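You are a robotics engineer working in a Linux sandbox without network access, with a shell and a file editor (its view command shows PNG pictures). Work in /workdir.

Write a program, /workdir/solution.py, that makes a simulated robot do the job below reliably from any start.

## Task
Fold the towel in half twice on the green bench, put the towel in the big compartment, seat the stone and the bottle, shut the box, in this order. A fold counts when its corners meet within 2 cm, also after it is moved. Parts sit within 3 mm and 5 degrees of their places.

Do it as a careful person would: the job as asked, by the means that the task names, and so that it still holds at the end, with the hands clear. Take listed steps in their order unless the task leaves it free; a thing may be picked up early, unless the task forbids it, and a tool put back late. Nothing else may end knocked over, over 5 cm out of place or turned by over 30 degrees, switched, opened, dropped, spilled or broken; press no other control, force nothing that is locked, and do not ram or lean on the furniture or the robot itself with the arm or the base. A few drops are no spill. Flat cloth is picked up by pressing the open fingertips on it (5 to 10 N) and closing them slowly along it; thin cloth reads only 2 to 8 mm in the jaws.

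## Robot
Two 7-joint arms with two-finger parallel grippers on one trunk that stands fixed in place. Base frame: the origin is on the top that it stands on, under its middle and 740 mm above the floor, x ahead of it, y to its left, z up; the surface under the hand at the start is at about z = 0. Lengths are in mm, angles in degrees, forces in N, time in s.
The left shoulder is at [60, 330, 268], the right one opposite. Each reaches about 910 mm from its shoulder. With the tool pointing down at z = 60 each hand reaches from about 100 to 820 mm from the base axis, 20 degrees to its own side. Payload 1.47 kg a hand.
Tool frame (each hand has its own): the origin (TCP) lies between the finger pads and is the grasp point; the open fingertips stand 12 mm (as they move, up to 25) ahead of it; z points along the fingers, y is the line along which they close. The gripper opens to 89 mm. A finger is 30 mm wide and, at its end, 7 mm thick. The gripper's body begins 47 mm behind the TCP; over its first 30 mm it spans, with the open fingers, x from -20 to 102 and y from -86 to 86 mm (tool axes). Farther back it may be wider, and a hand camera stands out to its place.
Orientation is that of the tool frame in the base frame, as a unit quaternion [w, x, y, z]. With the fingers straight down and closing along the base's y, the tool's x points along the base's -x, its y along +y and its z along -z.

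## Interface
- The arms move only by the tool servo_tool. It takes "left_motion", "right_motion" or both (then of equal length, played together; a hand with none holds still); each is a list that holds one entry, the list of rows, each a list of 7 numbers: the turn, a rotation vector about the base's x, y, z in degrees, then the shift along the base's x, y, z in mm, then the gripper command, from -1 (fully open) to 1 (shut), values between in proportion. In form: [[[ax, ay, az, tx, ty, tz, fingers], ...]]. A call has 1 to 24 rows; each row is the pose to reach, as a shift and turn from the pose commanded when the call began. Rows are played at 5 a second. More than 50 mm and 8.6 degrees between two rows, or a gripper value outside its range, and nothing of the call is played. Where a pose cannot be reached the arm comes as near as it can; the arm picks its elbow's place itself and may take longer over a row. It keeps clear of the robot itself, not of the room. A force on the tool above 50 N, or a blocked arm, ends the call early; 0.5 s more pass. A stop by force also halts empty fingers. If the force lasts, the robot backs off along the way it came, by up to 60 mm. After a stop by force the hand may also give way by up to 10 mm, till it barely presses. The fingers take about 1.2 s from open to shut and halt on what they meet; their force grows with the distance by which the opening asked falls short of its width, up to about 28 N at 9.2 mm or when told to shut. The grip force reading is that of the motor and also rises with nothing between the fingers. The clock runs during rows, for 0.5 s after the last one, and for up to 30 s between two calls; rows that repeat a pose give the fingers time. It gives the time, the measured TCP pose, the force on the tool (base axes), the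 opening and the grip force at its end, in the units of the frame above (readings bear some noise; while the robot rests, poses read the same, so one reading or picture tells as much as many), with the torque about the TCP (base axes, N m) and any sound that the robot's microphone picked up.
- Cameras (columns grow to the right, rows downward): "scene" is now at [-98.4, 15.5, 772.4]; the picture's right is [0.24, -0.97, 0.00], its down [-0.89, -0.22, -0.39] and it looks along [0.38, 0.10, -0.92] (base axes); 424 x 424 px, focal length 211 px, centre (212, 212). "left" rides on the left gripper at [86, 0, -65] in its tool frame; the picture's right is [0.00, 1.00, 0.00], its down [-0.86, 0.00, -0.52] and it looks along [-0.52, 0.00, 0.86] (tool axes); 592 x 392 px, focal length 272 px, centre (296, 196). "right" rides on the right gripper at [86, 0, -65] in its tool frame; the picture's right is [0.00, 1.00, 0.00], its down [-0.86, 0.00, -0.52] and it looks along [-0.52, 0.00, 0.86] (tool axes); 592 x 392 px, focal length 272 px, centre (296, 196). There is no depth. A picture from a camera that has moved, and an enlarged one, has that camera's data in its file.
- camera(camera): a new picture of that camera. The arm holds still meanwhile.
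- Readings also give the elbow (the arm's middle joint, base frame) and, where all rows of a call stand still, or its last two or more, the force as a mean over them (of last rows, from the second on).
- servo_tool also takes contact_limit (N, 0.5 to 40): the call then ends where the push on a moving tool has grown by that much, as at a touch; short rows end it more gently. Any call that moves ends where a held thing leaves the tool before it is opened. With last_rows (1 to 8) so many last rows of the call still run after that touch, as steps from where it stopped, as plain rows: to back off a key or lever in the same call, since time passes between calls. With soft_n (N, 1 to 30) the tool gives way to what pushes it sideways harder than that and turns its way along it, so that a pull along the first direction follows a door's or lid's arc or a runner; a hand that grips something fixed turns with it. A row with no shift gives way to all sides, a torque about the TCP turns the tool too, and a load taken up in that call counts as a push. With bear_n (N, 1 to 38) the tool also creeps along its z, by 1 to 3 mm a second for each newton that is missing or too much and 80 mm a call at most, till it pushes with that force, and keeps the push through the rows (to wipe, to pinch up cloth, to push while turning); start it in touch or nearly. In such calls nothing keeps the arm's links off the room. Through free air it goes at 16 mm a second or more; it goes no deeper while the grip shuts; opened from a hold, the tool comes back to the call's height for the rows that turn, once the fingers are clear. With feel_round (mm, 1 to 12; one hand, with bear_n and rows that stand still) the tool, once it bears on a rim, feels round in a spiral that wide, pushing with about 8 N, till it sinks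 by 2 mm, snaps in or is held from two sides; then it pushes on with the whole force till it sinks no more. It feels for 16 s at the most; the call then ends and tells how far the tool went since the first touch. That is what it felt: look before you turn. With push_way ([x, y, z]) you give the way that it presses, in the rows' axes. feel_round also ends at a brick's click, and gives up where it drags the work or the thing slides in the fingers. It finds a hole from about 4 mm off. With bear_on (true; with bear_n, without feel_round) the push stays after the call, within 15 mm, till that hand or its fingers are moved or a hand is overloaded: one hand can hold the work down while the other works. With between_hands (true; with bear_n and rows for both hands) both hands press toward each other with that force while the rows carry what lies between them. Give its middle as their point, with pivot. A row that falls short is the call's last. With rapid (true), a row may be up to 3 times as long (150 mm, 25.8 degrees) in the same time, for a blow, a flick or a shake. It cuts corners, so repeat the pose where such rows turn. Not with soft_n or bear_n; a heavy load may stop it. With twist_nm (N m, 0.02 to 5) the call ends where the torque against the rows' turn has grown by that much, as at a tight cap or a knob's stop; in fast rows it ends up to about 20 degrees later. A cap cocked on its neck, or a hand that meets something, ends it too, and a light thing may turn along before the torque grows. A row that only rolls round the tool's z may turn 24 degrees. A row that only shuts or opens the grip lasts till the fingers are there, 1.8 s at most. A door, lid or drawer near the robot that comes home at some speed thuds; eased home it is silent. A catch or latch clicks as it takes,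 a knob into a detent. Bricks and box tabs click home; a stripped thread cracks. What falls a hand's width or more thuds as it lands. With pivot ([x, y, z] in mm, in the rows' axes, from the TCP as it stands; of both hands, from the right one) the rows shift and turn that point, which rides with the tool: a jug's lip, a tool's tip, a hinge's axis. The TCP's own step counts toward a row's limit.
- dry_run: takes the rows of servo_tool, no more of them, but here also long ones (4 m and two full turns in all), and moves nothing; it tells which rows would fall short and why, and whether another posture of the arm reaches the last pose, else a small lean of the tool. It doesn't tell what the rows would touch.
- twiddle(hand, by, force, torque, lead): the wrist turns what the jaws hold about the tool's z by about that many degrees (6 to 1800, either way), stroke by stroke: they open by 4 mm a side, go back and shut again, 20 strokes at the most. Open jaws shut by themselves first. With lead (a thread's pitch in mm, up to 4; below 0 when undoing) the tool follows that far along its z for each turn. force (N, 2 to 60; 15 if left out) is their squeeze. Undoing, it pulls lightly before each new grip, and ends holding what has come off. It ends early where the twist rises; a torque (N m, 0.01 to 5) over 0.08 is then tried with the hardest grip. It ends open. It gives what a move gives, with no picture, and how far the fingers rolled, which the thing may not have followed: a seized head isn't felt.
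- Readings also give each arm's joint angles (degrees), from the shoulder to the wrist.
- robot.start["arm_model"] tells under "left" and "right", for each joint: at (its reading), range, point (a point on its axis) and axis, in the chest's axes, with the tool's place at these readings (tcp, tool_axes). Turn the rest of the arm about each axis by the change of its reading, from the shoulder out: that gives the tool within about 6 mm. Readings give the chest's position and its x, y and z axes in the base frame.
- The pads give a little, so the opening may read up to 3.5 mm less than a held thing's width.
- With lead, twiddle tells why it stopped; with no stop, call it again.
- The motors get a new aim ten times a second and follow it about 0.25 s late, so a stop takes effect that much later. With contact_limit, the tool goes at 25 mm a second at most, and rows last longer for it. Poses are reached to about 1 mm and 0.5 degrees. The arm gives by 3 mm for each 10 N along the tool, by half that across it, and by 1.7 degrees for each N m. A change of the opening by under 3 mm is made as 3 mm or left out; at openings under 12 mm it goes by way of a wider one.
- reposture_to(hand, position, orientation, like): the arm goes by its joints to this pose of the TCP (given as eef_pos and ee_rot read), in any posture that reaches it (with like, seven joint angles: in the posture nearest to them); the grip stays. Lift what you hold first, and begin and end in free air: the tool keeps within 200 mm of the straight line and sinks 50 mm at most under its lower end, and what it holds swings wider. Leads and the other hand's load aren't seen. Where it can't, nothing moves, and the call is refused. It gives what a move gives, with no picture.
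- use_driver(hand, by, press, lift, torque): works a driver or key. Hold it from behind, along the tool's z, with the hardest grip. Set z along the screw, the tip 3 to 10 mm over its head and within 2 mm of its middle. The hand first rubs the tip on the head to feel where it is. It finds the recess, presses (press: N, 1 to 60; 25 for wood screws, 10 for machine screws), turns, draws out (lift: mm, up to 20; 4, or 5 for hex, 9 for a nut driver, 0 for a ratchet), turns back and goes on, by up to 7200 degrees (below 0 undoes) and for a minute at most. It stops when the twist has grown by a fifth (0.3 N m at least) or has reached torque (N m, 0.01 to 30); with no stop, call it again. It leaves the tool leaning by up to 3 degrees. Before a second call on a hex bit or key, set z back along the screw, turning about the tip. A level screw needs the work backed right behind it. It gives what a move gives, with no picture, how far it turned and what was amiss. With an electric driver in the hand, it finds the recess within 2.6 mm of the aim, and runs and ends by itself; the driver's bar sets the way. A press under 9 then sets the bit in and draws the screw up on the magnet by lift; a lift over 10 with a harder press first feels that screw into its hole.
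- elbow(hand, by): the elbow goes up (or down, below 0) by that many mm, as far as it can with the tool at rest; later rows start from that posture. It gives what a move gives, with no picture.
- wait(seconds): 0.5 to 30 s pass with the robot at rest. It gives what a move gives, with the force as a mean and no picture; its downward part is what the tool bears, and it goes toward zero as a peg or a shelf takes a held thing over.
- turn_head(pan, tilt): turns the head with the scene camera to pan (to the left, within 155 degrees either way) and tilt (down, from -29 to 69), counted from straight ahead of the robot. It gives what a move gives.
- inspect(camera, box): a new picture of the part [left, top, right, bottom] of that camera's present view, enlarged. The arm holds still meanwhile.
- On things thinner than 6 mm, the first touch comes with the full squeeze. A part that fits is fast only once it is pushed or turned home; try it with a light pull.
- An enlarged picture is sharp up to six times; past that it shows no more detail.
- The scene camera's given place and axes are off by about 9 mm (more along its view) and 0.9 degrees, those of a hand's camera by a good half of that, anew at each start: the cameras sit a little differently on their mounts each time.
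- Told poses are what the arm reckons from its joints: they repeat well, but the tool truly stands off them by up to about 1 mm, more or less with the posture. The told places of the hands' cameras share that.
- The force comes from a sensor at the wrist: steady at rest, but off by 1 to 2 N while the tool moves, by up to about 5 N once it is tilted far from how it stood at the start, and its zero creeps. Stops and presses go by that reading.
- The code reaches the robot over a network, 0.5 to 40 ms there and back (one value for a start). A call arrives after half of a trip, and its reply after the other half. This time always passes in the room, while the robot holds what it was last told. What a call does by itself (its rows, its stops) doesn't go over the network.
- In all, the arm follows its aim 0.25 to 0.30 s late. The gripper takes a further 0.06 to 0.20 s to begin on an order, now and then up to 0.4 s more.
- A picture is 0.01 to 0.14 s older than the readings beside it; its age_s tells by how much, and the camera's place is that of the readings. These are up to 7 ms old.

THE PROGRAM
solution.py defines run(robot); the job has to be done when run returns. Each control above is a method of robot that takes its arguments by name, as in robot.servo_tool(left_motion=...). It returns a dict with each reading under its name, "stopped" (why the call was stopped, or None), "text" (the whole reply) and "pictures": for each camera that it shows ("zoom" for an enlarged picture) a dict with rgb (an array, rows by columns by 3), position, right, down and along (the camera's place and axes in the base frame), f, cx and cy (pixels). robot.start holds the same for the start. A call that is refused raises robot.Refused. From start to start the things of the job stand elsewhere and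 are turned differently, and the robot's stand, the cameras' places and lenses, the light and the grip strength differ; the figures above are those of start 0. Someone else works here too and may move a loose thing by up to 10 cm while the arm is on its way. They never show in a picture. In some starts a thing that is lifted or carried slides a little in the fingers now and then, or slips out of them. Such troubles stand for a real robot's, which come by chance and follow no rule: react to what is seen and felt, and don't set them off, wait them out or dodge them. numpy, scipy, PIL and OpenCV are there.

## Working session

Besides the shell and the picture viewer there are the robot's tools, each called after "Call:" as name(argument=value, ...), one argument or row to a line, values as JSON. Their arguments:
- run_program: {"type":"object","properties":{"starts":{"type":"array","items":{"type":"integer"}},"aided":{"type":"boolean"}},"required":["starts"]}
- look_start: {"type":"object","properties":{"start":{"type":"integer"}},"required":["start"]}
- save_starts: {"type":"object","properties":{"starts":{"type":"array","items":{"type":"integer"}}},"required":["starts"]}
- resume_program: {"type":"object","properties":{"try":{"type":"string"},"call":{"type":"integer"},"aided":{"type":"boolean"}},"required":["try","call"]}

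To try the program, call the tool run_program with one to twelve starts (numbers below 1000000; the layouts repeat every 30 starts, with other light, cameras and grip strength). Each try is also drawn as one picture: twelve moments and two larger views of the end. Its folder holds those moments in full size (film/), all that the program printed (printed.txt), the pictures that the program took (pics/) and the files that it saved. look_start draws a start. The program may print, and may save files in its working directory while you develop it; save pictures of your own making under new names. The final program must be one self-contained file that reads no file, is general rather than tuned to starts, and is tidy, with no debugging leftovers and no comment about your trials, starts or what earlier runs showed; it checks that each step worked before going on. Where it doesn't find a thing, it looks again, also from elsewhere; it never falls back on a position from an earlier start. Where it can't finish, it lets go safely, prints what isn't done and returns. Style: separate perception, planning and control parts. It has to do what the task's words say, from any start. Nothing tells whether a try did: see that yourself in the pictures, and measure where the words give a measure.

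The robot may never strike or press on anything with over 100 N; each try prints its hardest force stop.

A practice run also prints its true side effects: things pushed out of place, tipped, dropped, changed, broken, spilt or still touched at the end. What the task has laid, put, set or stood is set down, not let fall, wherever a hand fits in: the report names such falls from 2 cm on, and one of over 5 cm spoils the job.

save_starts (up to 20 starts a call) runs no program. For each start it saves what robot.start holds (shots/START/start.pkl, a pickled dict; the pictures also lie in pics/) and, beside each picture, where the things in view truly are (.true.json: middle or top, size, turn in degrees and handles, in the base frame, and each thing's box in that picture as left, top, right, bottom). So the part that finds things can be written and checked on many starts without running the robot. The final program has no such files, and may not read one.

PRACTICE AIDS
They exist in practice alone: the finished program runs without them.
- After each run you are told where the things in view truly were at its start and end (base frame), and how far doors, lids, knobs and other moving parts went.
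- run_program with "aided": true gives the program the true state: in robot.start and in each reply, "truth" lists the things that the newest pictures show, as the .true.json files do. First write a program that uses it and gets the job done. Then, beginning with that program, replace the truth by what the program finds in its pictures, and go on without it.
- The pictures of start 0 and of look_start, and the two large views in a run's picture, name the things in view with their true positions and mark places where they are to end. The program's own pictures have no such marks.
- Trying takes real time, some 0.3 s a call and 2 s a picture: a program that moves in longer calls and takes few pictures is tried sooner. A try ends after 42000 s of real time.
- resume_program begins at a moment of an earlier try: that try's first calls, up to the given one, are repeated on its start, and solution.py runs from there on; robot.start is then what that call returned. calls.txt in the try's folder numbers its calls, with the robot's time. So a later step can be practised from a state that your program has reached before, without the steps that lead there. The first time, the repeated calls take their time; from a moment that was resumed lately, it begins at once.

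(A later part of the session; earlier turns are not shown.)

```bash
cd /workdir && cat src/h_control.py
```

```text
# ======================================================================================
# Control
# ======================================================================================

class Arms:
    """Moves the arms and keeps the last readings and the commanded poses."""

    ROWS_PER_CALL = 21

    def __init__(self, robot):
        self.robot = robot
        self.reply = robot.start
        self.aim = {hand: self.pose(hand) for hand in HANDS}
        self.opening = {hand: min(self.width(hand) + 0.1, FULL_OPENING) for hand in HANDS}
        self.refused = []

    def pose(self, hand):
        w, x, y, z = self.reply[f"{hand}_ee_rot"]
        return Pose(np.array(self.reply[f"{hand}_eef_pos"], float), Rotation.from_quat([x, y, z, w]).as_matrix())

    def joints(self, hand):
        return np.array(self.reply[f"{hand}_joint angles"], float) * JOINT_SIGNS[hand]

    def width(self, hand):
        return float(self.reply[f"{hand}_grip_width"])

    def force(self, hand):
        return np.array(self.reply[f"{hand}_wrist_force"], float)

    def load(self, hand):
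        """The force on the tool and the moment about its origin, in N and N mm."""
        return np.array([self.reply[f"{hand}_wrist_force"], self.reply[f"{hand}_moment"]], float) * [[1], [1000]]

    def _rows(self, hand, poses, openings):
        """The rows for these poses; a hand that has fallen behind catches up over several of them."""
        aim, last, rows = self.aim[hand], self.aim[hand], []
        for pose, opening in zip(poses, openings):
            shift, swing = pose.point - last.point, turn_vector(pose.axes @ last.axes.T)
            part = 1 / max(1.0, norm(shift) / 49.0, norm(swing) / 8.5)
            last = Pose(last.point + part * shift, turn_matrix(part * swing) @ last.axes)
            rows.append([*turn_vector(last.axes @ aim.axes.T), *(last.point - aim.point), np.clip(1 - 2 * opening / FULL_OPENING, -1, 1)])
        return [np.array(rows).tolist()]

    def play(self, paths, openings=None, lenient=False, **options):
        """Plays a list of poses for each given hand. Returns whether a touch that was asked for ended it.

        With `lenient` the hands go on when something leaves their fingers or they fall a little short of a pose.
        """
        count = max(len(path) for path in paths.values())
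        paths = {hand: list(path) + [path[-1]] * (count - len(path)) for hand, path in paths.items()}
        grips = {hand: np.broadcast_to((openings or self.opening)[hand], count) for hand in paths}
        first = 0
        while first < count:
            part = slice(first, min(first + self.ROWS_PER_CALL, count))
            motions = {f"{hand}_motion": self._rows(hand, paths[hand][part], grips[hand][part]) for hand in paths}
            try:
                self.reply = self.robot.servo_tool(**motions, **options)
            except self.robot.Refused as refusal:
                raise Trouble(f"a move was refused: {refusal}")
            stopped = self.reply["stopped"] or ""
            hitch = re.search(r"row (\d+).*left the tool", stopped) if stopped else re.search(r"out of reach.*?row (\d+)", self.reply["text"])
            first = min(first + max(int(hitch[1]), 1), part.stop) if hitch else part.stop
            for hand in paths:
                self.opening[hand] = float(grips[hand][first - 1])
                lost = stopped or hitch or "bear_n" in options or "soft_n" in options
                self.aim[hand] = self.pose(hand) if lost else paths[hand][first - 1]
            if "as much as was asked" in stopped or "feel_round" in options:
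                return True
            near = all(norm(self.pose(hand).point - paths[hand][first - 1].point) < (80 if stopped else 30) for hand in paths)
            if (stopped or hitch) and not (lenient and hitch and near):
                raise Trouble(stopped or "out of reach")
        return False

    def move(self, goals, step=45.0, settle=0, **options):
        """Takes the given hands on straight ways to their goals, all arriving together."""
        count = max(len(straight(self.aim[hand], goal, step)) for hand, goal in goals.items())
        return self.play({hand: straight(self.aim[hand], goal, count=count) + [goal] * settle
                          for hand, goal in goals.items()}, **options)

    def shift(self, hand, shift, **options):
        return self.move({hand: self.aim[hand].shifted(shift)}, **options)

    def settle(self, hand, goal):
        """Moves to `goal` and takes up what the arm falls short of it."""
        self.move({hand: goal}, settle=1)
        pose = self.pose(hand)
        self.move({hand: Pose(2 * goal.point - pose.point, goal.axes @ pose.axes.T @ goal.axes)}, settle=1)

    def grip(self, openings, rows=1):
        ramps = {hand: np.linspace(self.opening[hand], opening, rows + 1)[1:] for hand, opening in openings.items()}
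        self.play({hand: [self.aim[hand]] * rows for hand in openings}, ramps, lenient=True)

    def open(self, hand):
        if self.opening[hand] < FULL_OPENING - 0.5:
            self.grip({hand: FULL_OPENING})

    def reposture(self, hand, joints):
        pose = arm_chain(hand, joints)[2]
        x, y, z, w = Rotation.from_matrix(pose.axes).as_quat()
        try:
            self.reply = self.robot.reposture_to(hand=hand, position=pose.point.tolist(), orientation=[w, x, y, z],
                                                 like=(joints * JOINT_SIGNS[hand]).tolist())
        except self.robot.Refused as refusal:
            self.refused.append((hand, joints))
            raise Trouble(f"a posture was refused: {refusal}")
        arrived = norm(self.pose(hand).point - pose.point) < 4.0
        self.aim[hand] = pose if arrived else self.pose(hand)
        if self.reply["stopped"] or not arrived:
            raise Trouble(self.reply["stopped"] or "the arm did not reach its posture")

    def wait(self, seconds):
        self.reply = self.robot.wait(seconds=seconds)


class Eyes:
    """Takes the pictures and learns how the cameras sit on their mounts."""

    def __init__(self, arms):
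        self.arms = arms
        self.mounts = {name: [] for name in (*HANDS, "scene")}
        self.last = {}

    def _view(self, name, picture):
        mount = np.median(self.mounts[name], axis=0) if self.mounts[name] else np.zeros(6)
        return View(picture, mount, self.last[name].bench_tint if name in self.last else None)

    def look(self, name):
        view = self._view(name, self.arms.robot.camera(camera=name)["pictures"][name])
        if name in HANDS and self.arms.width(name) > FULL_OPENING - 1 and len(self.mounts[name]) < 7:
            mount = hand_camera_mount(view, self.arms.pose(name), self.arms.width(name))
            if mount is not None:
                self.mounts[name].append(mount)
                view = view.mounted(np.median(self.mounts[name], axis=0))
        self.last[name] = view
        return view

    def enlarge(self, name, points):
        """A new picture of that part of a camera's last view in which these points lie."""
        whole = self.last[name]
        pixels, size = whole.project(points), np.array(whole.rgb.shape[1::-1])
        sides = size * min((np.ptp(pixels, axis=0) / size).max(), 1.0)
        first = ((pixels.min(0) + pixels.max(0) - sides) / 2).clip(0, size - sides)
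        box = [int(value) for value in (*first, *(first + sides))]
        return self._view(name, self.arms.robot.inspect(camera=name, box=box)["pictures"]["zoom"])


class Workplace:
    """Keeps what is known about the bench and takes the hands safely about it."""

    def __init__(self, robot):
        self.arms = Arms(robot)
        self.eyes = Eyes(self.arms)
        self.bench = self.wall = self.towel = None
        self.things = {}

    @property
    def room(self):
        prisms = {name: thing.prism for name, thing in self.things.items()}
        if self.towel is not None:
            prisms["towel"] = self.towel.prism
        point, normal = self.wall
        return Room(self.bench, [(point + normal * (20.0 if self.eyes.mounts["scene"] else 50.0), normal)], prisms,
                    self.arms.refused)

    def go(self, hand, joints, load=None):
        arms = self.arms
        room = self.room.without(load.name) if load else self.room
        points = arms.pose(hand).inward(load.skin) if load else None

        def gap_of(postures):
            return posture_gap(hand, postures, room, arms.joints(other(hand)), arms.width(hand), points)

        if np.abs(joints - arms.joints(hand)).max() > 1.0:
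            route = find_route(hand, arms.joints(hand), joints, gap_of, room)
            if route is None:
                arms.refused.append((hand, joints))
                raise Trouble(f"no clear way for the {hand} arm")
            for posture in route:
                arms.reposture(hand, posture)

    def travel(self, hand, pose, load=None):
        joints = upright_posture(hand, pose)
        if joint_slack(joints) < 0:
            raise Trouble(f"the {hand} arm cannot take that pose")
        self.go(hand, joints, load)

    def rise(self, *hands):
        """Takes the hands up from the bench, round whatever part of the robot is over them."""
        for _ in range(3):
            low = {hand: self.arms.aim[hand].at(125.0) for hand in hands if self.arms.aim[hand].point[2] < 115.0}
            try:
                return low and self.arms.move(low)
            except Trouble:
                for hand in low:
                    self._give_way(hand)

    def rest(self, *hands):
        """Takes the hands out of the way; where one is in the other's way, it parts them first."""
        self.rise(*hands)
        order = sorted(hands, key=lambda hand: norm(self.arms.aim[hand].point - SHOULDER[hand]))
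        for tries_left in range(5, -1, -1):
            try:
                for hand in order:
                    self.go(hand, resting_posture(hand))
                return
            except Trouble:
                self.arms.refused[:] = [(arm, joints) for arm, joints in self.arms.refused if (joints != resting_posture(arm)).any()]
                if not tries_left:
                    raise
                self._give_way(hand)
                order = [other(hand), hand]

    def _give_way(self, hand):
        """Rights a hand and shifts it a little, the way that gives its arm the most room."""
        arms, aim = self.arms, self.arms.aim[hand]
        axes = turn_matrix(35 * np.cross(UP, aim.axes[:, 2])) @ aim.axes
        goals = [Pose(aim.point + 40 * unit(way), axes) for way in itertools.product((-1, 0, 1), (-1, 0, 1), (0, 1))]
        postures = np.array([follow(hand, arms.joints(hand), [goal])[0] for goal in goals])
        margins = np.minimum(arm_margin(hand, postures, self.room.without("towel").with_open_box(), arms.width(hand)),
                             arms_gap({hand: postures, other(hand): arms.joints(other(hand))}) - 33)
        with contextlib.suppress(Trouble):
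            arms.move({hand: goals[margins.argmax()]}, step=15.0, lenient=True)

    def _aim_camera(self, target, distance, avoid=None):
        """Points a hand's camera at a target from well away from the point `avoid`. Returns the hand, or None."""
        for hand in sorted(HANDS * 2, key=lambda hand: abs(norm(target - SHOULDER[hand]) - 480)):
            joints = looking_posture(hand, target, distance, self.room, self.arms.joints(hand), avoid)
            if joints is not None:
                self.rest(other(hand))
                self.rise(hand)
                with contextlib.suppress(Trouble):
                    self.go(hand, joints)
                    self.arms.open(hand)
                    return hand
        self.rest(*HANDS)
        return None

    def look_at(self, target, distance=340.0, avoid=None):
        hand = self._aim_camera(target, distance, avoid)
        return self.eyes.look(hand) if hand else self.eyes.enlarge("scene", target + drum(200, 0, 40))

    def scan(self, points, distance):
        """Three enlarged pictures of some points from a row of places, and then one of all that is round them."""
        arms, target = self.arms, (points.min(0) + points.max(0)) / 2
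        hand = self._aim_camera(target, distance) or self._aim_camera(target, 400.0)
        if hand is None:
            raise Trouble("no hand gets a look at the towel")
        whole, start = self.eyes.look(hand), arms.aim[hand]
        shifts = np.linspace(-0.38, 0.38, 11)[:, None] * distance * start.axes[:, 1]
        ends = []
        for way in (shifts[5::-1], shifts[5:]):
            postures = follow(hand, arms.joints(hand), [start.shifted(shift) for shift in way])
            gaps = posture_gap(hand, postures, self.room, arms.joints(other(hand)))
            ends.append(way[np.cumprod(np.minimum(posture_margin(hand, postures, self.room), gaps - 10)[1:] > 0).sum()])
        views = []
        for shift in np.linspace(*ends, 3)[[0, 2, 1]]:
            arms.move({hand: start.shifted(shift)}, settle=2, lenient=True)
            views.append(self.eyes.enlarge(hand, points - shift))
        return views + [whole]

    def _note(self, views, names):
        """Notes where the views show the named things."""
        found = [find_thing(view, name, self.bench) for view in views for name in names]
        for thing, _ in sorted(found, key=lambda match: -match[1]):
            if thing and thing.name not in self.things and all(
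                    known.prism.distance(thing.centre) > 0 for known in self.things.values()):
                self.things[thing.name] = turn_insert_ahead(views, thing) if thing.name == "box" else thing

    def search(self, names, looks):
        """Looks for things anew: with the head, then with the hands wherever the bare bench has not been seen."""
        for name in names:
            self.things.pop(name, None)
        self.rest(*HANDS)
        views = overview = [self.eyes.enlarge("scene", at_height(self.bench.outward((along, 0.0)), 0.0) + drum(330, 0, 40))
                            for along in (-290.0, 0.0, 290.0)]
        unseen = replace(self.bench, size=np.subtract(self.bench.size, 60)).lattice(20)
        for looks_left in range(looks, -1, -1):
            self._note(views, [name for name in names if name not in self.things])
            for view in views:
                points = at_height(unseen, 0.0)
                unseen = unseen[(view.sample(view.material("bench"), view.project(points)) < 0.5) | (view.pixel_size(points) > 2.4)]
            hidden = unseen[self.room.without("towel").clearance(unseen) > 12]
            if set(names) <= set(self.things) or not len(hidden) or not looks_left:
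                break
            near = norm(hidden[:, None] - hidden) < 130
            spot = hidden[near[near.sum(1).argmax()]].mean(0)
            views = [self.look_at(at_height(spot, 0.0))]
            unseen = unseen[norm(unseen - spot) > 110]
        return overview

    def measure(self, name):
        """Looks at a thing from near by; searches the bench, the box and the lid if it is not where it was."""
        if name not in self.things or not self._look_round(self.things[name]):
            last = self.things.get(name)
            self.search([name], 10)
            guesses = [self.things[name]] if name in self.things else []
            guesses += [Thing(name, standing(prism.centre, last.yaw if last else 0.0))
                        for prism in self.room.without(name, "stone", "bottle").prisms.values()]
            if not any(self._look_round(guess) for guess in guesses):
                raise Trouble(f"the {name} was not found")
        return self.things[name]

    def _look_round(self, guess):
        """Looks for a thing near a guess, from two sides if need be. Returns whether it is found."""
        name, target = guess.name, at_height(guess.centre, 20.0)
        distance = 340.0 if name in ("box", "lid") else 270.0
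        views = []
        for _ in range(2):
            views.append(self.look_at(target, distance, views[0].pose.point if views else None))
            if self.recognise(views[-1], guess):
                return True
        thing = name != "box" and locate_roughly(views, name, guess.centre, guess.yaw)
        if thing:
            self.things[name] = thing
        return bool(thing)

    def recognise(self, view, guess):
        """Notes where a view shows a thing lying on the bare bench near a guess. Returns whether it does."""
        name = guess.name
        thing, support = fit_thing([view], name, (*guess.centre, guess.yaw), standing if guess.upright else lying)
        if support < 0.6 or not looks_right(view, thing):
            thing, _ = find_thing(view, name, disc(guess.centre, 250.0))
        others = self.room.without(name, "towel", "stone", "bottle").prisms.values() if name != "box" else ()
        if thing is None or any(prism.distance(thing.prism.lattice(20)).min() < -6 for prism in others):
            return False
        self.things[name] = turn_insert_ahead([view], thing) if name == "box" else thing
        return True

    def find_towel(self, near=None):
        """Looks at the towel till nearly all of its outline has been seen against the bench, and then scans it."""
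        if near is None:
            self.rest(*HANDS)
            near = Towel([self.eyes.look("scene")], self.bench).prism.centre
        views = []
        for _ in range(3):
            views.append(self.look_at(at_height(near, 0.0), 500.0, views[-1].pose.point if views else None))
            self.towel = Towel(views, self.bench)
            if (~self.towel.free).sum() < 60:
                break
            near = (self.towel.prism.centre + self.towel.outline[~self.towel.free].mean(0)) / 2
        self._note(views, [name for name in SEATS if name not in self.things])
        rim = self.towel.outline + 25 * unit(self.towel.outline - self.towel.prism.centre)
        distance = np.clip(1.15 * norm(np.array(self.towel.prism.size)), 360.0, 500.0)
        self.towel = Towel(self.scan(at_height(rim, 5.0), distance) + views * (len(views) > 1), self.bench)
        return self.towel

    def _learn_mount(self, hand):
        """Shows a hand's camera its open fingers before one background after another."""
        self.arms.open(hand)
        for wrist in (0.0, 100.0, -100.0, 50.0, -50.0):
            if len(self.eyes.mounts[hand]) < 3:
                self.go(hand, np.r_[resting_posture(hand)[:6], wrist])
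                self.eyes.look(hand)
        self.rest(hand)

    def survey(self):
        self.arms.reply = self.arms.robot.turn_head(pan=0.0, tilt=62.0)
        self.bench, self.wall = find_bench(self.eyes.look("scene"))
        self.rest(*HANDS)
        for hand in HANDS:
            self._learn_mount(hand)
        self.arms.reply = self.arms.robot.turn_head(pan=float(self.bench.centre[1] / 15), tilt=62.0)
        self.bench, self.wall = find_bench(self.eyes.look("scene"))
        overview = self.search(["box", "lid"], 5)
        self.eyes.mounts["scene"] = [scene_camera_mount(overview, [self.measure("lid"), self.measure("box")])]
        self.eyes.last["scene"] = self.eyes.last["scene"].mounted(self.eyes.mounts["scene"][0])
        self.bench, self.wall = find_bench(self.eyes.last["scene"])
        self.search(["stone", "bottle"], 5)
```

```bash
cd /workdir && cat src/e_arm.py src/f_route.py dev/cloth.py dev/off.py dev/views.py
```

```text
# ======================================================================================
# Planning: the arms and the room
# ======================================================================================

JOINT_SIGNS = {"left": np.array([-1, 1, -1, 1, -1, 1, -1]), "right": np.ones(7)}
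JOINT_LOW = np.array([-175, -116, -175, -3, -175, -95, -175])
JOINT_HIGH = np.array([175, 118, 175, 181, 175, 178, 175])
LINKS = np.array([[0, 0, 0], [0, 0, 0], [52.5, 0, 293], [-77.5, 0, 342.5], [0, 0, 0], [-76, 0, 97], [0, 0, 150]])
# Spheres round the links: joint, place in that joint's axes, radius.
ARM_SPHERES = [(1, (0, 55, 0), 55), (1, (0, -55, 0), 55), (1, (0, 0, 100), 80), (1, (0, 0, 200), 58),
               (2, (52, 50, 293), 50), (2, (52, -50, 293), 50), (2, (15, 0, 260), 58),
               (3, (-77, 0, 60), 58), (3, (-77, 0, 150), 48), (3, (-77, 0, 240), 55),
               (5, (0, 35, 0), 44), (5, (0, -35, 0), 44), (5, (-76, 0, 0), 42), (5, (-76, 0, 60), 42),
               (6, (0, 14, 30), 40), (6, (0, -14, 30), 40), (6, (0, 25, 76), 29), (6, (0, -25, 76), 29),
               (6, (-86, 0, 85), 22), (6, (42, 0, 53), 22), (6, (0, 0, 125), 20), (6, (0, 0, 158), 17)]
SPHERE_JOINTS = np.array([sphere[0] for sphere in ARM_SPHERES])
SPHERE_PLACES = np.array([sphere[1] for sphere in ARM_SPHERES], float)
SPHERE_RADII = np.array([sphere[2] for sphere in ARM_SPHERES], float)
WRIST_SPHERES = slice(9, 16)
# The fixed parts of the robot, as upright or leaning rods: foot, head, radius.
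POSTS = [((60, 330, 0), (60, 330, 268), 50), ((60, -330, 0), (60, -330, 268), 50),
         ((0, 0, 0), (0, 0, 30), 46), ((0, 0, 60), (-162, 0, 730), 24)]


def gripper_points(opening):
    """Points on the skin of the fingers, their linkage, the gripper's body and its camera, in tool axes."""
    tip, half = tip_length(opening), opening / 2
    side = [(14, half + 6, tip), (15, half + 12.5, tip - 10), (15, half + 12.5, tip - 28), (15, half + 15, tip - 45),
            (12, half + 30, tip - 54), (12, 50 + 0.4 * opening, -38), (26, 50, -47), (26, 0, -47)]
    points = [(x * sx, y * sy, z) for x, y, z in side for sx in (-1, 0, 1) for sy in (-1, 1)]
    points += [(x, y, -49) for x in (70, 102) for y in (-16, 16)]
    return np.stack([np.stack(np.broadcast_arrays(*point, tip)[:3], -1) for point in points], -2)


def arm_chain(hand, joints):
    """Origins and axes of the seven joints, and the tool's pose, for any array of postures."""
    joints = np.asarray(joints, float)
    origin, frame = np.broadcast_to(SHOULDER[hand], joints.shape[:-1] + (3,)), np.eye(3)
    origins, frames = [], []
    for index in range(7):
        frame = frame @ turn(2 - index % 2, joints[..., index])
        origins.append(origin)
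        frames.append(frame)
        origin = origin + frame @ LINKS[index]
    return np.stack(origins, -2), np.stack(frames, -3), Pose(origin, frame * [-1, -1, 1])


def arm_spheres(hand, joints):
    origins, frames, _ = arm_chain(hand, joints)
    return origins[..., SPHERE_JOINTS, :] + (frames[..., SPHERE_JOINTS, :, :] @ SPHERE_PLACES[..., None])[..., 0]


def upright_posture(hand, pose):
    """Joint angles with the elbow straight up for any array of poses; NaN where the arm is too short."""
    point = np.asarray(pose.point, float)
    ahead = np.broadcast_to(pose.axes[..., 2], point.shape)
    flange = point - 247.0 * ahead - SHOULDER[hand]
    upper, lower = norm(LINKS[2]), norm(LINKS[3])
    forearm = outward = unit(flange * [1, 1, 0])
    with np.errstate(invalid="ignore"):
        for last in [False] * 13 + [True]:
            offset = unit(forearm - ahead * (forearm * ahead).sum(-1, keepdims=True))
            wrist = flange - offset * np.where((offset * outward).sum(-1, keepdims=True) > -0.3, 76.0, -76.0)
            span = norm(wrist)
            cosines = np.stack([(upper ** 2 + span ** 2 - lower ** 2) / (2 * upper * span),
                                (lower ** 2 + span ** 2 - upper ** 2) / (2 * lower * span)])
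            bends = np.degrees(np.arccos(cosines if last else cosines.clip(-1, 1)))
            slope = np.degrees(np.arctan2(norm(wrist[..., :2]), wrist[..., 2]))
            swing, lift, reach = heading(wrist), slope - bends[0] - 10.16, slope + bends[1] + 12.75
            frame = turn(2, swing) @ turn(1, reach)
            forearm = frame[..., 2]
        rest = np.swapaxes(frame, -1, -2) @ (pose.axes * [-1, -1, 1])
        bent = np.sign((offset * (flange - wrist)).sum(-1, keepdims=True))
        joints = np.stack([swing, lift, 0 * swing, reach - lift, heading(bent * rest[..., 2]),
                           bent[..., 0] * np.degrees(np.arccos(rest[..., 2, 2].clip(-1, 1))),
                           heading(bent * rest[..., 2, :] * [-1, 1, 1])], -1)
        return np.where(norm(arm_chain(hand, joints)[2].point - point)[..., None] < 1.0, joints, np.nan)


def follow(hand, joints, poses):
    """The postures that the arm goes through along rows: it moves its joints as little as it can."""
    joints, postures = np.array(joints, float), []
    for pose in poses:
        for _ in range(3):
            origins, frames, tool = arm_chain(hand, joints)
            axes = np.array([frames[index][:, 2 - index % 2] for index in range(7)])
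            jacobian = np.vstack([np.cross(axes, tool.point - origins).T / 1000, axes.T])
            error = np.r_[(pose.point - tool.point) / 1000, np.radians(turn_vector(pose.axes @ tool.axes.T))]
            step = jacobian.T @ np.linalg.solve(jacobian @ jacobian.T + 1e-5 * np.eye(6), error)
            joints = joints + np.degrees(step.clip(-0.3, 0.3))
        reached = norm(arm_chain(hand, joints)[2].point - pose.point) < 3.0
        postures.append(joints if reached else joints * np.nan)
    return np.array(postures)


def joint_slack(joints):
    return np.nan_to_num(np.minimum(joints - JOINT_LOW, JOINT_HIGH - joints).min(-1), nan=-90.0)


def arms_gap(joints):
    left, right = (arm_spheres(hand, joints[hand]) for hand in HANDS)
    squares = (left ** 2).sum(-1)[..., None] + (right ** 2).sum(-1)[..., None, :] - 2 * left @ np.swapaxes(right, -1, -2)
    gaps = np.sqrt(np.abs(squares)) - (SPHERE_RADII[:, None] + SPHERE_RADII)
    return np.nan_to_num(gaps.min((-1, -2)), nan=-99.0)


def room_gap(hand, joints, walls):
    """Least distance of the arm from the walls (point, inward normal) and from the robot's fixed parts."""
    spheres = arm_spheres(hand, joints)
    gaps = [((spheres[..., :2] - point) @ normal - SPHERE_RADII).min(-1) for point, normal in walls]
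    for foot, head, radius in POSTS:
        rod = np.subtract(head, foot)
        own = norm(np.subtract(head, SHOULDER[hand])) < 1
        chosen = SPHERE_JOINTS >= 5 if own else SPHERE_JOINTS >= 0
        offsets = spheres[..., chosen, :] - foot
        along = (offsets @ rod / (rod @ rod)).clip(0, 1)[..., None]
        gaps.append((norm(offsets - along * rod) - radius - SPHERE_RADII[chosen]).min(-1))
    return np.nan_to_num(np.min(gaps, axis=0), nan=-99.0)


def reach_slack(joints):
    """How much farther the arm could stretch."""
    return np.nan_to_num(649.0 * (1 - np.cos(np.radians(joints[..., 3] - 22.9) / 2)) - 3.0, nan=-99.0)


def things_gap(pose, local_points, prisms):
    """Least distance from the prisms of points that ride with the tool."""
    points = pose.point[..., None, :] + local_points @ np.swapaxes(pose.axes, -1, -2)
    gap = np.full(points.shape[:-2], 999.0)
    for prism in prisms:
        gap = np.minimum(gap, np.maximum(prism.distance(points), points[..., 2] - prism.height).min(-1))
    return np.nan_to_num(gap, nan=-99.0)


def straight(start, goal, step=45.0, count=None):
    """Poses on the straight way from `start` (left out) to `goal`."""
    shift, twist = goal.point - start.point, turn_vector(goal.axes @ start.axes.T)
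    count = count or int(max(1, np.ceil(norm(shift) / step), np.ceil(norm(twist) / 8.0)))
    return [Pose(start.point + shift * part, turn_matrix(twist * part) @ start.axes)
            for part in np.arange(1, count + 1) / count]


@dataclass
class Room:
    """What the arms have to keep clear of: walls as (point, inward normal), named prisms, refused (hand, joints)."""
    bench: Rect
    walls: list
    prisms: dict
    refused: list = field(default_factory=list)

    def without(self, *names):
        return replace(self, prisms={name: prism for name, prism in self.prisms.items() if name not in names})

    def with_open_box(self):
        """The same room with the four walls of the box in place of its whole body."""
        if "box" not in self.prisms:
            return self
        box = self.prisms["box"]
        length, width = box.size
        sides = [((end * (length - BOX_WALL) / 2, 0), (BOX_WALL, width)) for end in (-1, 1)]
        sides += [((0, end * (width - BOX_WALL) / 2), (length, BOX_WALL)) for end in (-1, 1)]
        walls = {index: Rect(box.outward(middle), box.yaw, size, box.height) for index, (middle, size) in enumerate(sides)}
        return replace(self, prisms={**self.without("box").prisms, **walls})

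    def clearance(self, points):
        """How far points on the bench lie from its edge and from all that stands on it."""
        return np.min([-self.bench.distance(points)] + [prism.distance(points) for prism in [*self.prisms.values(), *FEET]], 0)


def posture_gap(hand, joints, room, other_joints, opening=FULL_OPENING, load=None):
    """Least distance of a travelling arm from everything; `load` has points of a held thing, in tool axes."""
    tool = arm_chain(hand, joints)[2]
    prisms = [*room.prisms.values(), *FEET, disc((0, 0), 2000.0, HULLS["box"][:, 2].max())]
    gaps = [room_gap(hand, joints, room.walls), things_gap(tool, gripper_points(opening), prisms),
            arms_gap({hand: joints, other(hand): other_joints})]
    if load is not None:
        walls = [Rect(point - 500 * normal, heading(normal), (1000, 4000), 2000.0) for point, normal in room.walls]
        gaps.append(things_gap(tool, load, prisms + walls + [disc((-30, 0), 50, 500)]))
        points = tool.point[..., None, :] + load[::2] @ np.swapaxes(tool.axes, -1, -2)
        for arm, posture, last in ((hand, joints, 3), (other(hand), other_joints, 6)):
            distances = norm(points[..., None, :] - arm_spheres(arm, posture)[..., None, SPHERE_JOINTS <= last, :])
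            gaps.append((distances - SPHERE_RADII[SPHERE_JOINTS <= last]).min((-1, -2)))
    return np.min(gaps, axis=0)


def posture_margin(hand, joints, room, opening=FULL_OPENING):
    """How far a posture is from those that the robot cannot or will not take beside the resting other arm."""
    spheres = arm_spheres(hand, joints)[..., WRIST_SPHERES, :]
    margins = [3 * (joint_slack(joints) - 3), reach_slack(joints), room_gap(hand, joints, room.walls) - 13,
               things_gap(arm_chain(hand, joints)[2], gripper_points(opening), FEET[2:4]) - 21,
               arms_gap({hand: joints, other(hand): resting_posture(other(hand))}) - 32, 3 * (joints[..., 5] - 6)]
    for prism in [*room.prisms.values(), disc((0, 0), 2000.0)]:
        gaps = np.maximum(prism.distance(spheres), spheres[..., 2] - prism.height) - SPHERE_RADII[WRIST_SPHERES]
        margins.append(3 * gaps.min(-1))
    margins += [3 * (np.abs(joints - posture).max(-1) - 12) for arm, posture in room.refused if arm == hand]
    return np.nan_to_num(np.min(margins, axis=0), nan=-99.0)


def tucked_posture(hand, swing, radius, height, wrist):
    point = at_height(SHOULDER[hand][:2] + radius * direction(swing), height)
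    joints = upright_posture(hand, Pose(point, tool_axes(swing + 180)))
    joints[[0, 6]] = swing, wrist
    return joints


def leg_is_plain(hand, postures):
    """Whether the tool stays so near its straight line that the arm takes this leg as it is."""
    points = arm_chain(hand, postures)[2].point
    line = points[-1] - points[0]
    along = ((points - points[0]) @ line / max(line @ line, 1.0)).clip(0, 1)[:, None]
    sag = min(points[0, 2], points[-1, 2]) - points[:, 2].min()
    return norm(points - points[0] - along * line).max() < 160.0 and sag < 35.0


def find_route(hand, start, goal, gap_of, room):
    """Postures to pass on the way to `goal` so that `gap_of` stays wide, or None."""
    wanted = min(35.0, gap_of(start) - 3.0, gap_of(goal) - 3.0)
    routes = [[]]
    for parts in ([0.5], [0.0], [1.0], [0.0, 1.0], [0.25, 0.75], [0.0, 0.5, 1.0], [0.0, 0.33, 0.67, 1.0]):
        for radius, height in itertools.product((430, 340, 260, 210), (180, 300, 420)):
            between = [start + (goal - start) * part for part in parts]
            routes.append([tucked_posture(hand, joints[0], radius, height, joints[6]) for joints in between])
    routes = [[start, *route, goal] for route in routes]
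    best, best_gap = None, min(8.0, wanted)
    for route in sorted(routes, key=lambda route: (np.abs(np.diff(route, axis=0)).max(1) + 35).sum()):
        legs = [np.linspace(a, b, int(np.abs(b - a)[:6].max() / 3 + abs(b[6] - a[6]) / 12) + 3)
                for a, b in zip(route, route[1:])]
        gap = gap_of(np.concatenate(legs)).min()
        if gap > best_gap - 1e-6 and all(leg_is_plain(hand, leg) for leg in legs) and all(
                posture_margin(hand, posture, room) > 0 for posture in route[1:-1]):
            best, best_gap = route[1:], gap
            if gap >= wanted:
                break
    return best


def resting_posture(hand):
    side = 1 if hand == "left" else -1
    return tucked_posture(hand, side * 55.0, 320.0, 260.0, 0.0)
def KK(): return np.array(_S['truth']['towel']['own_corners'], float)
def tw(tag, frame=None):
    t = _S['truth'].get('towel')
    if t:
        K = KK(); D = np.sort(norm((K[:, None] - K)[..., :2])[np.triu_indices(4, 1)]).round().astype(int).tolist()
        L = K if frame is None else np.c_[Rect(frame[:2], frame[2], (0, 0)).inward(K), K[:, 2]]
        note('TOWEL', tag, 'open', t['lies_open'], 'top', t['top_z'], L.round().astype(int).tolist(), 'dist', D)
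        return D
def keep(place, stroke=None, station=None, **more):
    pickle.dump(dict(bench=vars(place.bench), wall=place.wall, things={n: vars(t.pose) for n, t in place.things.items()}, mounts=place.eyes.mounts, stroke=stroke and (vars(stroke), station), **more), open(f"s{_S['calls']:03d}.pkl", 'wb'))
trace(globals(), 'plan_parking'); trace(Folder, '_choose')
_view0 = Eyes._view
def _view1(s, *a): v = _view0(s, *a); v.call = _S['calls']; return v
Eyes._view = _view1
def closeups(place, folder):
    for tips in folder.stroke.tips(folder.station):
        K = KK(); p = K[norm(K[:, :2] - tips[:2]).argmin()]
        try:
            views = place.scan(at_height(placed(np.r_[p[:2], tips[2]], 35.)[:2], 0.) + drum(70, 0, 20), 250.); note('CLOSEUP', folder.stroke.kind, [v.call for v in views], tips.tolist())
        except Trouble: pass
def run(robot):
    place = _S['place'] = Workplace(Spy(robot)); hist = []
    try:
        place.survey(); note('bench', place.bench, place.wall, brief(list(place.things.values())))
        packer = _S['packer'] = Packer(place); folder = Folder(place, packer); fresh = False
        for k in range(STROKES + 1):
            try:
                holds = folder.find_holds(); stroke, station = folder.stroke, folder.station
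                keep(place, stroke, station, views=[v.call for v in place.towel.views])
                D = tw('seen ' + (stroke.kind if stroke else ''), stroke and (placed(station, stroke.length) if stroke.kind == 'flip' else station))
                if stroke and stroke.kind != 'spread':
                    d = D[1] if stroke.kind == 'halve' else D[5]
                    if fresh: hist.append(d); stroke.kind == 'flip' and closeups(place, folder)
                    if d > (20 if stroke.kind == 'halve' else 26): holds = unfolding_holds(place.towel, stroke.tips(station)) if stroke is HALVE else plucking_holds([place.towel.prism.centre])
                fresh = False
                if k == STROKES or time.time() - _S['t0'] > LIMIT: break
                folder.make(holds); fresh = not folder.shifts_made; hist.append('shift' if folder.shifts_made else folder.stroke.kind + (f'{folder.stroke.span:.0f}' + 'd' * folder.stroke.to_and_fro if folder.stroke.kind == 'spread' else ''))
                if folder.stroke is STOW:
                    station = folder.station; place.look_at(at_height(station[:2], 20.), 300.); hist.append(tw('stowed', station)[5]); keep(place, STOW, station); closeups(place, folder); break
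            except Trouble as e: hist.append(str(e)[:30])
        for name in ('stone', 'bottle', 'lid') if folder.stroke is STOW else ():
            place.towel = None
            for k in range(12):
                try: packer.seat(name); hist.append(name); break
                except Trouble as e: hist.append(str(e)[:20])
        print('DONE', *hist, round((time.time() - _S['t0']) / 60), 'min')
    except Exception: note(traceback.format_exc()); print(traceback.format_exc()[-300:], hist)
STROKES, LIMIT = 10, 3000
from views import *
def room_of(path):
    d=pickle.load(open('/workdir/runs/'+path,'rb')); things={n:Thing(n,Pose(**p)) for n,p in d['things'].items()}
    p,n=d['wall']; return Room(Rect(**d['bench']),[(p+20*n,n)],{k:t.prism for k,t in things.items()},[]),things
from truth import *
import pickle,glob,sys,os
np.set_printoptions(precision=2,suppress=True,linewidth=200)
def load(f):
    d=pickle.load(open(f,'rb')); v=View(d['pic'],d['mount']); v.d=d
    v.truth={t['name']:t for t in d['truth'] or []}
    v.tool={h:Pose(np.array(p),np.array(a)) for h,(p,a,w) in d['tool'].items()}; v.width={h:w for h,(p,a,w) in d['tool'].items()}
    v.cam=d['cam']; v.file=f
    return v
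def run_views(r):
    return [load(f) for f in sorted(glob.glob(f'/workdir/runs/{r}/v*.pkl'))]
def true_thing(v,n):
    t=v.truth.get(NAMES[n])
    return t and Thing(n,standing(t['centre'],t['yaw'],t['centre'][2]-t['size'][2]/2))
def save(ims,cols=3,out='/workdir/dev/m.png'):
    h=max(i.shape[0] for i in ims); w=max(i.shape[1] for i in ims)
    ims=[np.pad(i,((0,h-i.shape[0]),(0,w-i.shape[1]),(0,0))) for i in ims]
    while len(ims)%cols: ims.append(np.zeros_like(ims[0]))
    cv2.imwrite(out,np.vstack([np.hstack(ims[i:i+cols]) for i in range(0,len(ims),cols)])[...,::-1])
```

View /workdir/runs/153_start5/strip.png

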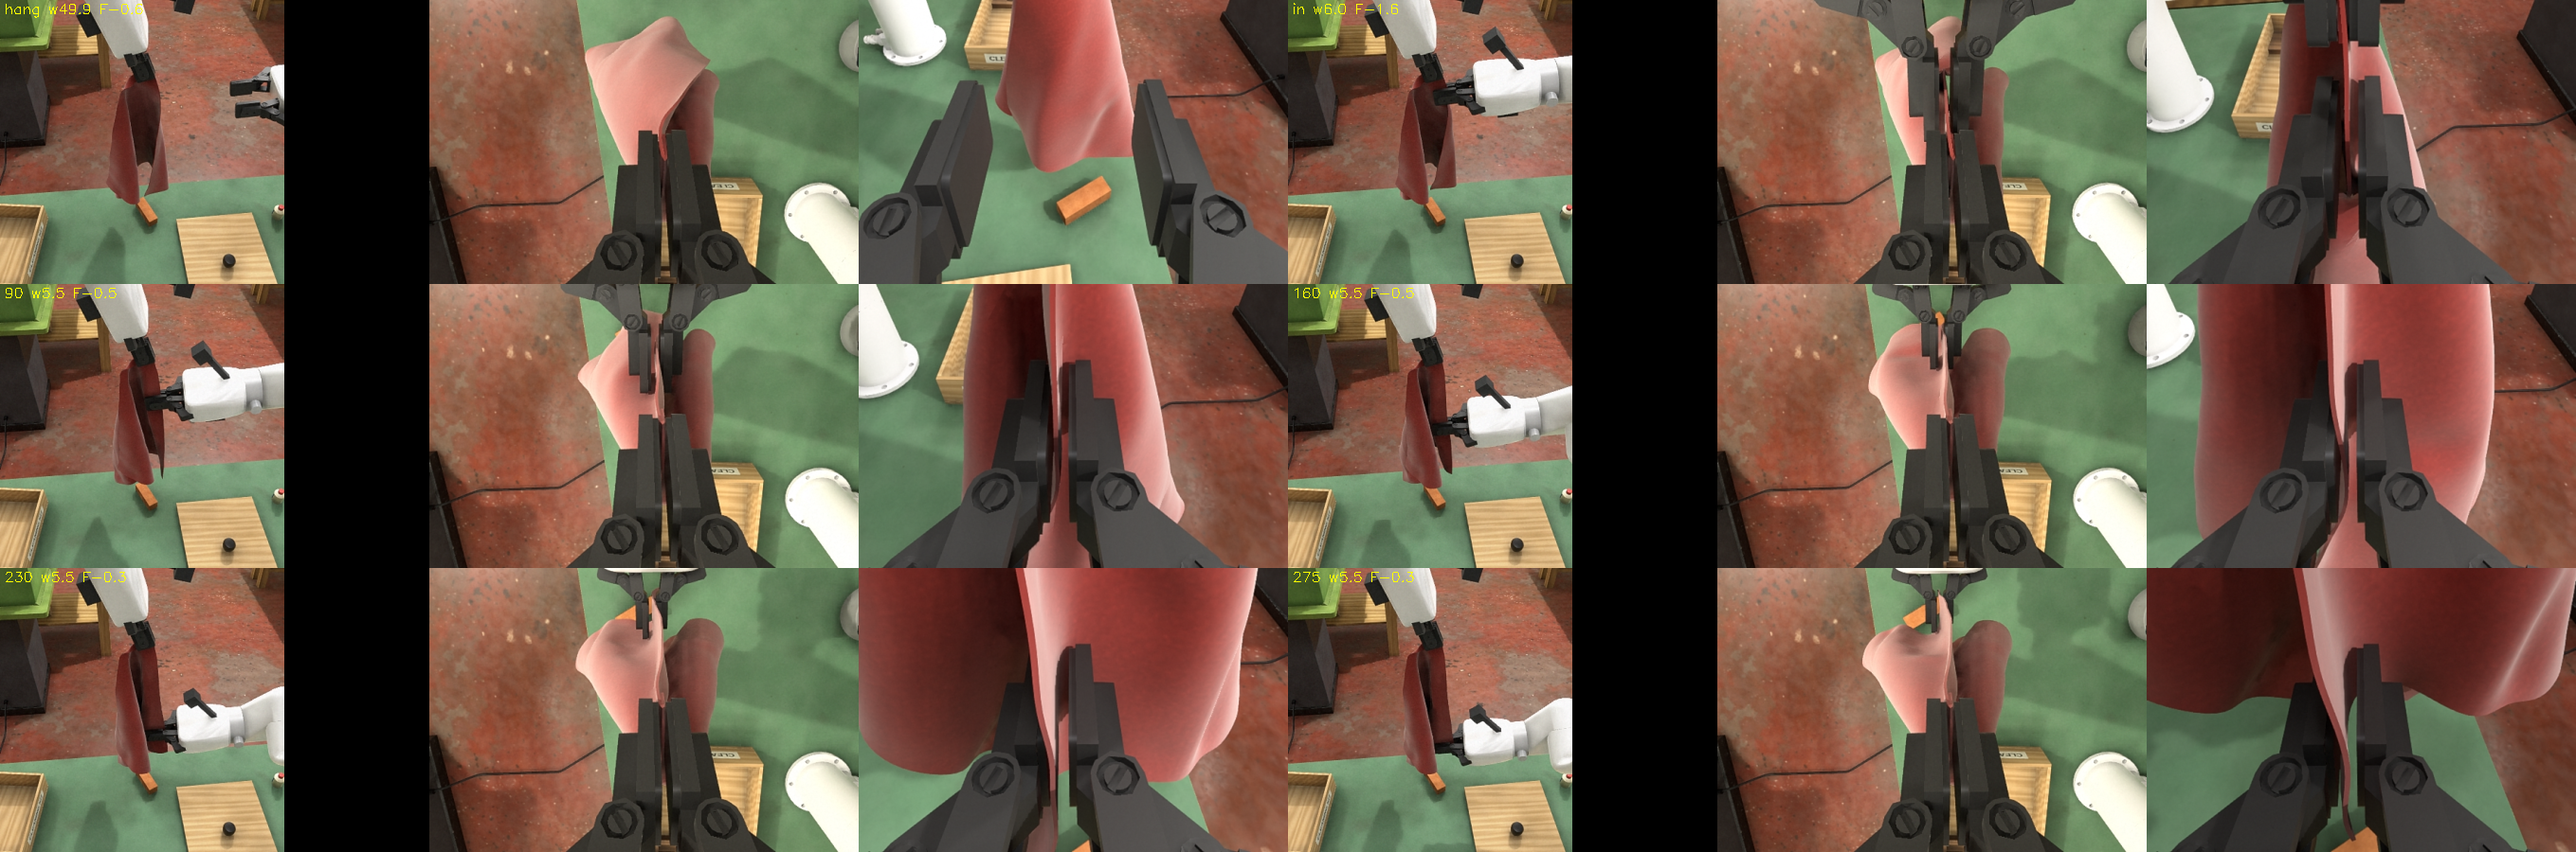

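```bash
cd /workdir && sed -n 280,322p src/g_strokes.py; cat dev/e38.py dev/e37.py
```

```text
        joints[index, tight[better]], margins[index, tight[better]] = trial[better], margin[better]
    margin = np.minimum(margins.min(0), pair_margin({jaw.hand: postures for jaw, postures in zip(stance, joints)}))
    return states, margin, windings(stance, states, joints)


def windings(stance, states, joints):
    turns = [(posture[..., 0] - posture[..., 6] - state[..., 2] + 90 * jaw.side + 180) / 360
             for jaw, state, posture in zip(stance, states, joints)]
    return np.nan_to_num(np.round(turns)).astype(int)


def tightness(margin):
    """The cost of working with so little room."""
    return np.where(margin > 0, 100 / (np.clip(margin, 0, 40) + 4), np.inf)


def widened(state, span):
    """The same state with the jaws that far apart."""
    middle = state[:, :2].mean(0)
    return np.c_[middle + span / 2 * unit(state[:, :2] - middle), state[:, 2:]]


def glide(states, step):
    """Closely spaced states of the jaws through the given ones; two jaws turn about their middle."""
    rows = []
    for start, goal in zip(states, states[1:]):
        turned = (goal - start)[:, 2].mean()
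        middles = start[:, :2].mean(0), goal[:, :2].mean(0)
        spokes = start[:, :2] - middles[0], (goal[:, :2] - middles[1]) @ turn(2, turned)[:2, :2]
        length = norm((goal - start)[:, [0, 1, 3]].mean(0)) + abs(np.radians(turned)) * norm(spokes).max() + norm(spokes[1] - spokes[0]).max()
        for part in np.linspace(0, 1, int(max(length / step, norm((goal - start)[:, [2, 4]]).max() / 7)) + 2)[1:]:
            state = start + (goal - start) * part
            state[:, :2] = state[:, :2].mean(0) + (spokes[0] + (spokes[1] - spokes[0]) * part) @ turn(2, -turned * part)[:2, :2]
            rows.append(state)
    return np.array(rows)


def way_margin(stance, joints, states, room, opening=3.0):
    """The least margin of the arms as they follow the jaws through these states."""
    rows = glide(states, 45.0)
    postures = {jaw.hand: follow(jaw.hand, joints[jaw.hand], jaw.pose(rows[:, index], opening)) for index, jaw in enumerate(stance)}
    return min([pair_margin(postures).min()] + [arm_margin(hand, postures[hand], room, opening).min() for hand in postures])

def run(robot):
    global HALVE
    try:
        place, _ = restore(robot, '115_start3/s080.pkl'); arms = place.arms; arms.opening = dict(left=0., right=0.)
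        f = Folder(place, Packer(place)); f.stance = (Jaw('right', -1), Jaw('left', -1)); f.state = state_of(arms, f.stance); f.state[:, 2] %= 360; HALVE = Stroke('halve', (131., -141.), TOWEL_SIDE)
        st = np.array([484., -242, 180])
        def S(a, h, d=0.): return np.array([[*placed(st, a, 132), h, np.interp(a, (60, 215), (0, 30))], [*placed(st, a - d, -142), h, 0]])
        def aim():
            place.eyes.look('right'); K = KK(); tw('..', st); return np.r_[(K[0, :2] + K[1, :2]) / 2, heading(left_of(K[0, :2] - K[1, :2])) % 360]
        f._glide([S(225, 115)], 24., settle=1); st = aim()
        f._glide([S(160, 120), S(100, 98, 3)], 20., settle=1); st = aim()
        f._glide([S(45, 45, 10)], 16., settle=1); st = aim()
        f._glide([S(15, 8, 10)], 10., settle=1); aim()
        f._play([f.state] * 4, [5, 10, 16, 16]); aim(); f._glide([S(8, 25, 10)], 5., settle=1); aim(); f._play([S(4, 30, 10)] * 4, [25, 35, 45, 45]); f._glide([S(0, 80, 10)], 15.); aim(); f.stroke, f.station = HALVE, st; f.middle = f.stroke.middle(f.station); f.let_go()
        holds = find_folded(place, f); print(_S['calls'], len(holds)); flip_and_stow(place, f, holds, 2)
    except Exception: print(traceback.format_exc()[-400:])
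def state_of(arms, stance):
    out = []
    for j in stance:
        p = arms.pose(j.hand); t = p.outward([0, 0, tip_length(3.)]); out.append([t[0], t[1], heading(p.axes[:, 0]) - 90 * j.side, t[2], 0.])
    return np.array(out)
def flip_and_stow(place, f, holds, corner):
    holds = [min(holds, key=lambda h: norm(h.station[:2] - KK()[corner, :2]))]
    f._feel = lambda frame: 0.
    look = place.eyes.look
    def look2(h): snap(place, h); return look(h)
    place.eyes.look = look2
    f.make(holds); place.eyes.look = look; holds = find_folded(place, f); print(_S['calls'], len(holds))
def run(robot):
    global HALVE
    try:
        place, _ = restore(robot, '115_start3/s080.pkl'); arms = place.arms; arms.opening = dict(left=0., right=0.)
        f = Folder(place, Packer(place)); f.stance = (Jaw('right', -1), Jaw('left', -1)); f.state = state_of(arms, f.stance); HALVE = Stroke('halve', (131., -141.), TOWEL_SIDE)
        for k in range(2):
            place.eyes.look('left'); K = KK(); st = np.r_[(K[0, :2] + K[1, :2]) / 2, heading(left_of(K[0, :2] - K[1, :2])) % 360]
            f._glide([np.array([[*placed(st, 16, 132), 7, 0], [*placed(st, 5, -142), 7, 0]])], 8., settle=1)
        f._release(HALVE); f.stroke, f.station = HALVE, st; f.middle = f.stroke.middle(f.station); f.let_go()
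        holds = find_folded(place, f); print(_S['calls'], len(holds)); flip_and_stow(place, f, holds, 2)
    except Exception: print(traceback.format_exc()[-400:])
```

```bash
cd /workdir/dev && cat tr0.py && python3 -c "
from views import *
print(tool_axes(90,20)); print(tool_axes(-90,80))
v=load('/workdir/runs/153_start5/v036.pkl'); print(v.tool, v.pose.point, v.rgb.shape)
"; cat sv.py cs.py ed.py; grep -n 'def \|^class ' ../src/i_parts.py ../src/g_parts.py ../src/c_edges.py
```

```text
from off import *
def SG(hand): return 1 if hand == 'left' else -1
def hand_pose(hand, tip, lean=0., turned=0.):
    a = tool_axes(90 * SG(hand) + turned, lean); return Pose(np.array(tip, float) - 24.5 * a[:, 2], a)
walls=[(np.array([613.,0]),np.array([-1.,0])),(np.array([-156.,0]),np.array([1.,0]))]
def mg(h,q): return np.minimum(np.minimum(room_gap(h,q,walls),3*joint_slack(q)),reach_slack(q))
for x in (300,350,400):
  for Z in (400,460):
    for hl in (0,20,40):
      for lean in (60,75,90):
        qh=upright_posture('left',hand_pose('left',(x,0,Z),hl))
        q0=upright_posture('right',hand_pose('right',(x,-60,Z-30),lean))
        if not np.isfinite(q0).all() or not np.isfinite(qh).all(): print(x,Z,hl,lean,'nan'); continue
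        q=follow('right',q0,[hand_pose('right',(x,20,Z-30-d),lean) for d in range(0,281,20)])
        print(x,Z,hl,lean,int(mg('left',qh)),mg('right',q)[::4].astype(int),arms_gap({'left':qh,'right':q})[:3].astype(int),q[0].round(),q[-1].round())
[[-0.   -1.   -0.  ]
 [-0.94  0.   -0.34]
 [ 0.34  0.   -0.94]]
[[-0.    1.   -0.  ]
 [ 0.17  0.    0.98]
 [ 0.98  0.   -0.17]]
{'left': Pose(point=array([390.1,   8.1, 482.9]), axes=array([[ 0.  , -1.  , -0.  ],
       [-0.94, -0.  , -0.34],
       [ 0.34,  0.  , -0.94]])), 'right': Pose(point=array([389.5, -24.1, 189. ]), axes=array([[ 0.  ,  1.  , -0.  ],
       [ 0.17,  0.  ,  0.99],
       [ 0.99, -0.  , -0.17]]))} [-101.12   -0.76  796.59] (424, 424, 3)
from views import *
ims=[]
for p in sys.argv[1:]:
    r,n=p.split('@'); d=pickle.load(open(f'/workdir/runs/{r}/s{int(n):03d}.pkl','rb')); v=load(f'/workdir/runs/{r}/v{d["views"][2]:03d}.pkl')
    K=np.array(v.truth['towel']['own_corners'],float); c=np.array(v.truth['towel']['centre'][:2]); g=Grid(c,230,1.)
    im=np.ascontiguousarray(g.show(v,v.rgb,2.).astype(np.uint8)[::-1])
    for i,k in enumerate(g.cells(K)): cv2.putText(im,str(i),(int(k[0]),460-int(k[1])),0,0.5,(255,255,0))
    cv2.putText(im,p+str(c),(3,14),0,0.5,(255,255,0)); ims.append(im); print(p,K.tolist())
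save(ims,4)
import sys, cv2, numpy as np, glob
ims=[cv2.imread(glob.glob(f'/workdir/runs/{a}_start*/strip.png')[0] if '_' not in a else f'/workdir/runs/{a}/strip.png') for a in sys.argv[1:]]
w=max(i.shape[1] for i in ims); im=np.vstack([np.pad(i,((0,4),(0,w-i.shape[1]),(0,0))) for i in ims])
s=min(1,1800/w); cv2.imwrite('/workdir/dev/m.png',cv2.resize(im,None,fx=s,fy=s,interpolation=cv2.INTER_AREA))
def sub(path, old, new):
    path='/workdir/src/'+path if '/' not in path else path
    s=open(path).read(); assert s.count(old)==1, (path, old[:60], s.count(old)); open(path,'w').write(s.replace(old,new))
def between(path, start, end, new):
    path='/workdir/src/'+path if '/' not in path else path
    s=open(path).read(); assert s.count(start)==1,(path,start,s.count(start)); i=s.index(start); j=s.index(end,i+1) if end else len(s)
    open(path,'w').write(s[:i]+new+s[j:])
../src/i_parts.py:3:class Packer:
../src/i_parts.py:6:    def __init__(self, place):
../src/i_parts.py:11:    def held(self):
../src/i_parts.py:15:    def holding(self):
../src/i_parts.py:18:    def _check_grip(self):
../src/i_parts.py:22:    def _approach(self, name, plan):
../src/i_parts.py:45:    def _take(self, name, plan):
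../src/i_parts.py:64:    def _look_at_hold(self):
../src/i_parts.py:75:    def _height_over(self, goal):
../src/i_parts.py:79:    def _poise(self, goal, height):
../src/i_parts.py:82:    def _lower(self, goal, beyond=6.0):
../src/i_parts.py:86:    def _aim_at_pocket(self, goal):
../src/i_parts.py:96:    def _press_home(self, goal):
../src/i_parts.py:110:    def _let_go(self):
../src/i_parts.py:118:    def _set_down(self, goal):
../src/i_parts.py:124:    def free_hand(self):
../src/i_parts.py:145:    def _sits(self, name):
../src/i_parts.py:159:    def put_aside(self, name, plan):
../src/i_parts.py:166:    def seat(self, name):
../src/i_parts.py:170:        def to_seat(thing):
../src/g_parts.py:11:def looking_posture(hand, target, distance, room, joints, avoid=None):
../src/g_parts.py:24:def grips_of(thing, seating):
../src/g_parts.py:48:def access(hand, tools, room, opening, hover):
../src/g_parts.py:58:def seat_poses(name, box):
../src/g_parts.py:65:class Carry:
../src/g_parts.py:73:def best_goal(name, hand, grip, width, goals, goal_costs, room):
../src/g_parts.py:80:def plan_carry(thing, goals, goal_costs, room, seating=False):
../src/g_parts.py:98:def plan_seating(thing, box, room):
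../src/g_parts.py:102:def free_poses(thing, room, cost_of):
../src/g_parts.py:122:def handy_poses(thing, box, room):
../src/g_parts.py:126:    def cost_of(points):
../src/g_parts.py:134:def plan_relay(thing, box, room):
../src/c_edges.py:7:def pieces(starts, ends, length):
../src/c_edges.py:16:def find_edges(view, image, pixels, reach):
../src/c_edges.py:31:def fit_edges(guess, spread, outlines, reaches):
../src/c_edges.py:40:        def misses(trial):
../src/c_edges.py:49:def silhouette(view, pose, hull):
../src/c_edges.py:60:def hand_camera_mount(view, tool, opening):
../src/c_edges.py:71:def scene_camera_mount(views, things):
../src/c_edges.py:76:    def outlines(mount):
../src/c_edges.py:91:def blobs(mask, least):
../src/c_edges.py:99:def find_bench(view):
../src/c_edges.py:115:def share_of(view, material, points):
../src/c_edges.py:120:def rough_places(view, name, region, rest, floor):
../src/c_edges.py:145:def fit_thing(views, name, place, rest=standing, floor=0.0):
../src/c_edges.py:149:    def pose_at(values):
../src/c_edges.py:152:    def outlines_in(image_of):
../src/c_edges.py:153:        def outlines(values):
../src/c_edges.py:159:    def around(view):
../src/c_edges.py:169:def looks_right(view, thing):
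../src/c_edges.py:185:def turn_insert_ahead(views, box):
../src/c_edges.py:196:def find_thing(view, name, region, floor=0.0):
../src/c_edges.py:207:def locate_roughly(views, name, near, yaw):
../src/c_edges.py:231:def within_view(view, pose, edges, image):
../src/c_edges.py:237:def fit_pocket(view, box, held):
../src/c_edges.py:256:def fit_held(view, tool, thing, earlier=None):
../src/c_edges.py:264:    def outlines(slide):
../src/c_edges.py:283:def slid(local, slide):
```

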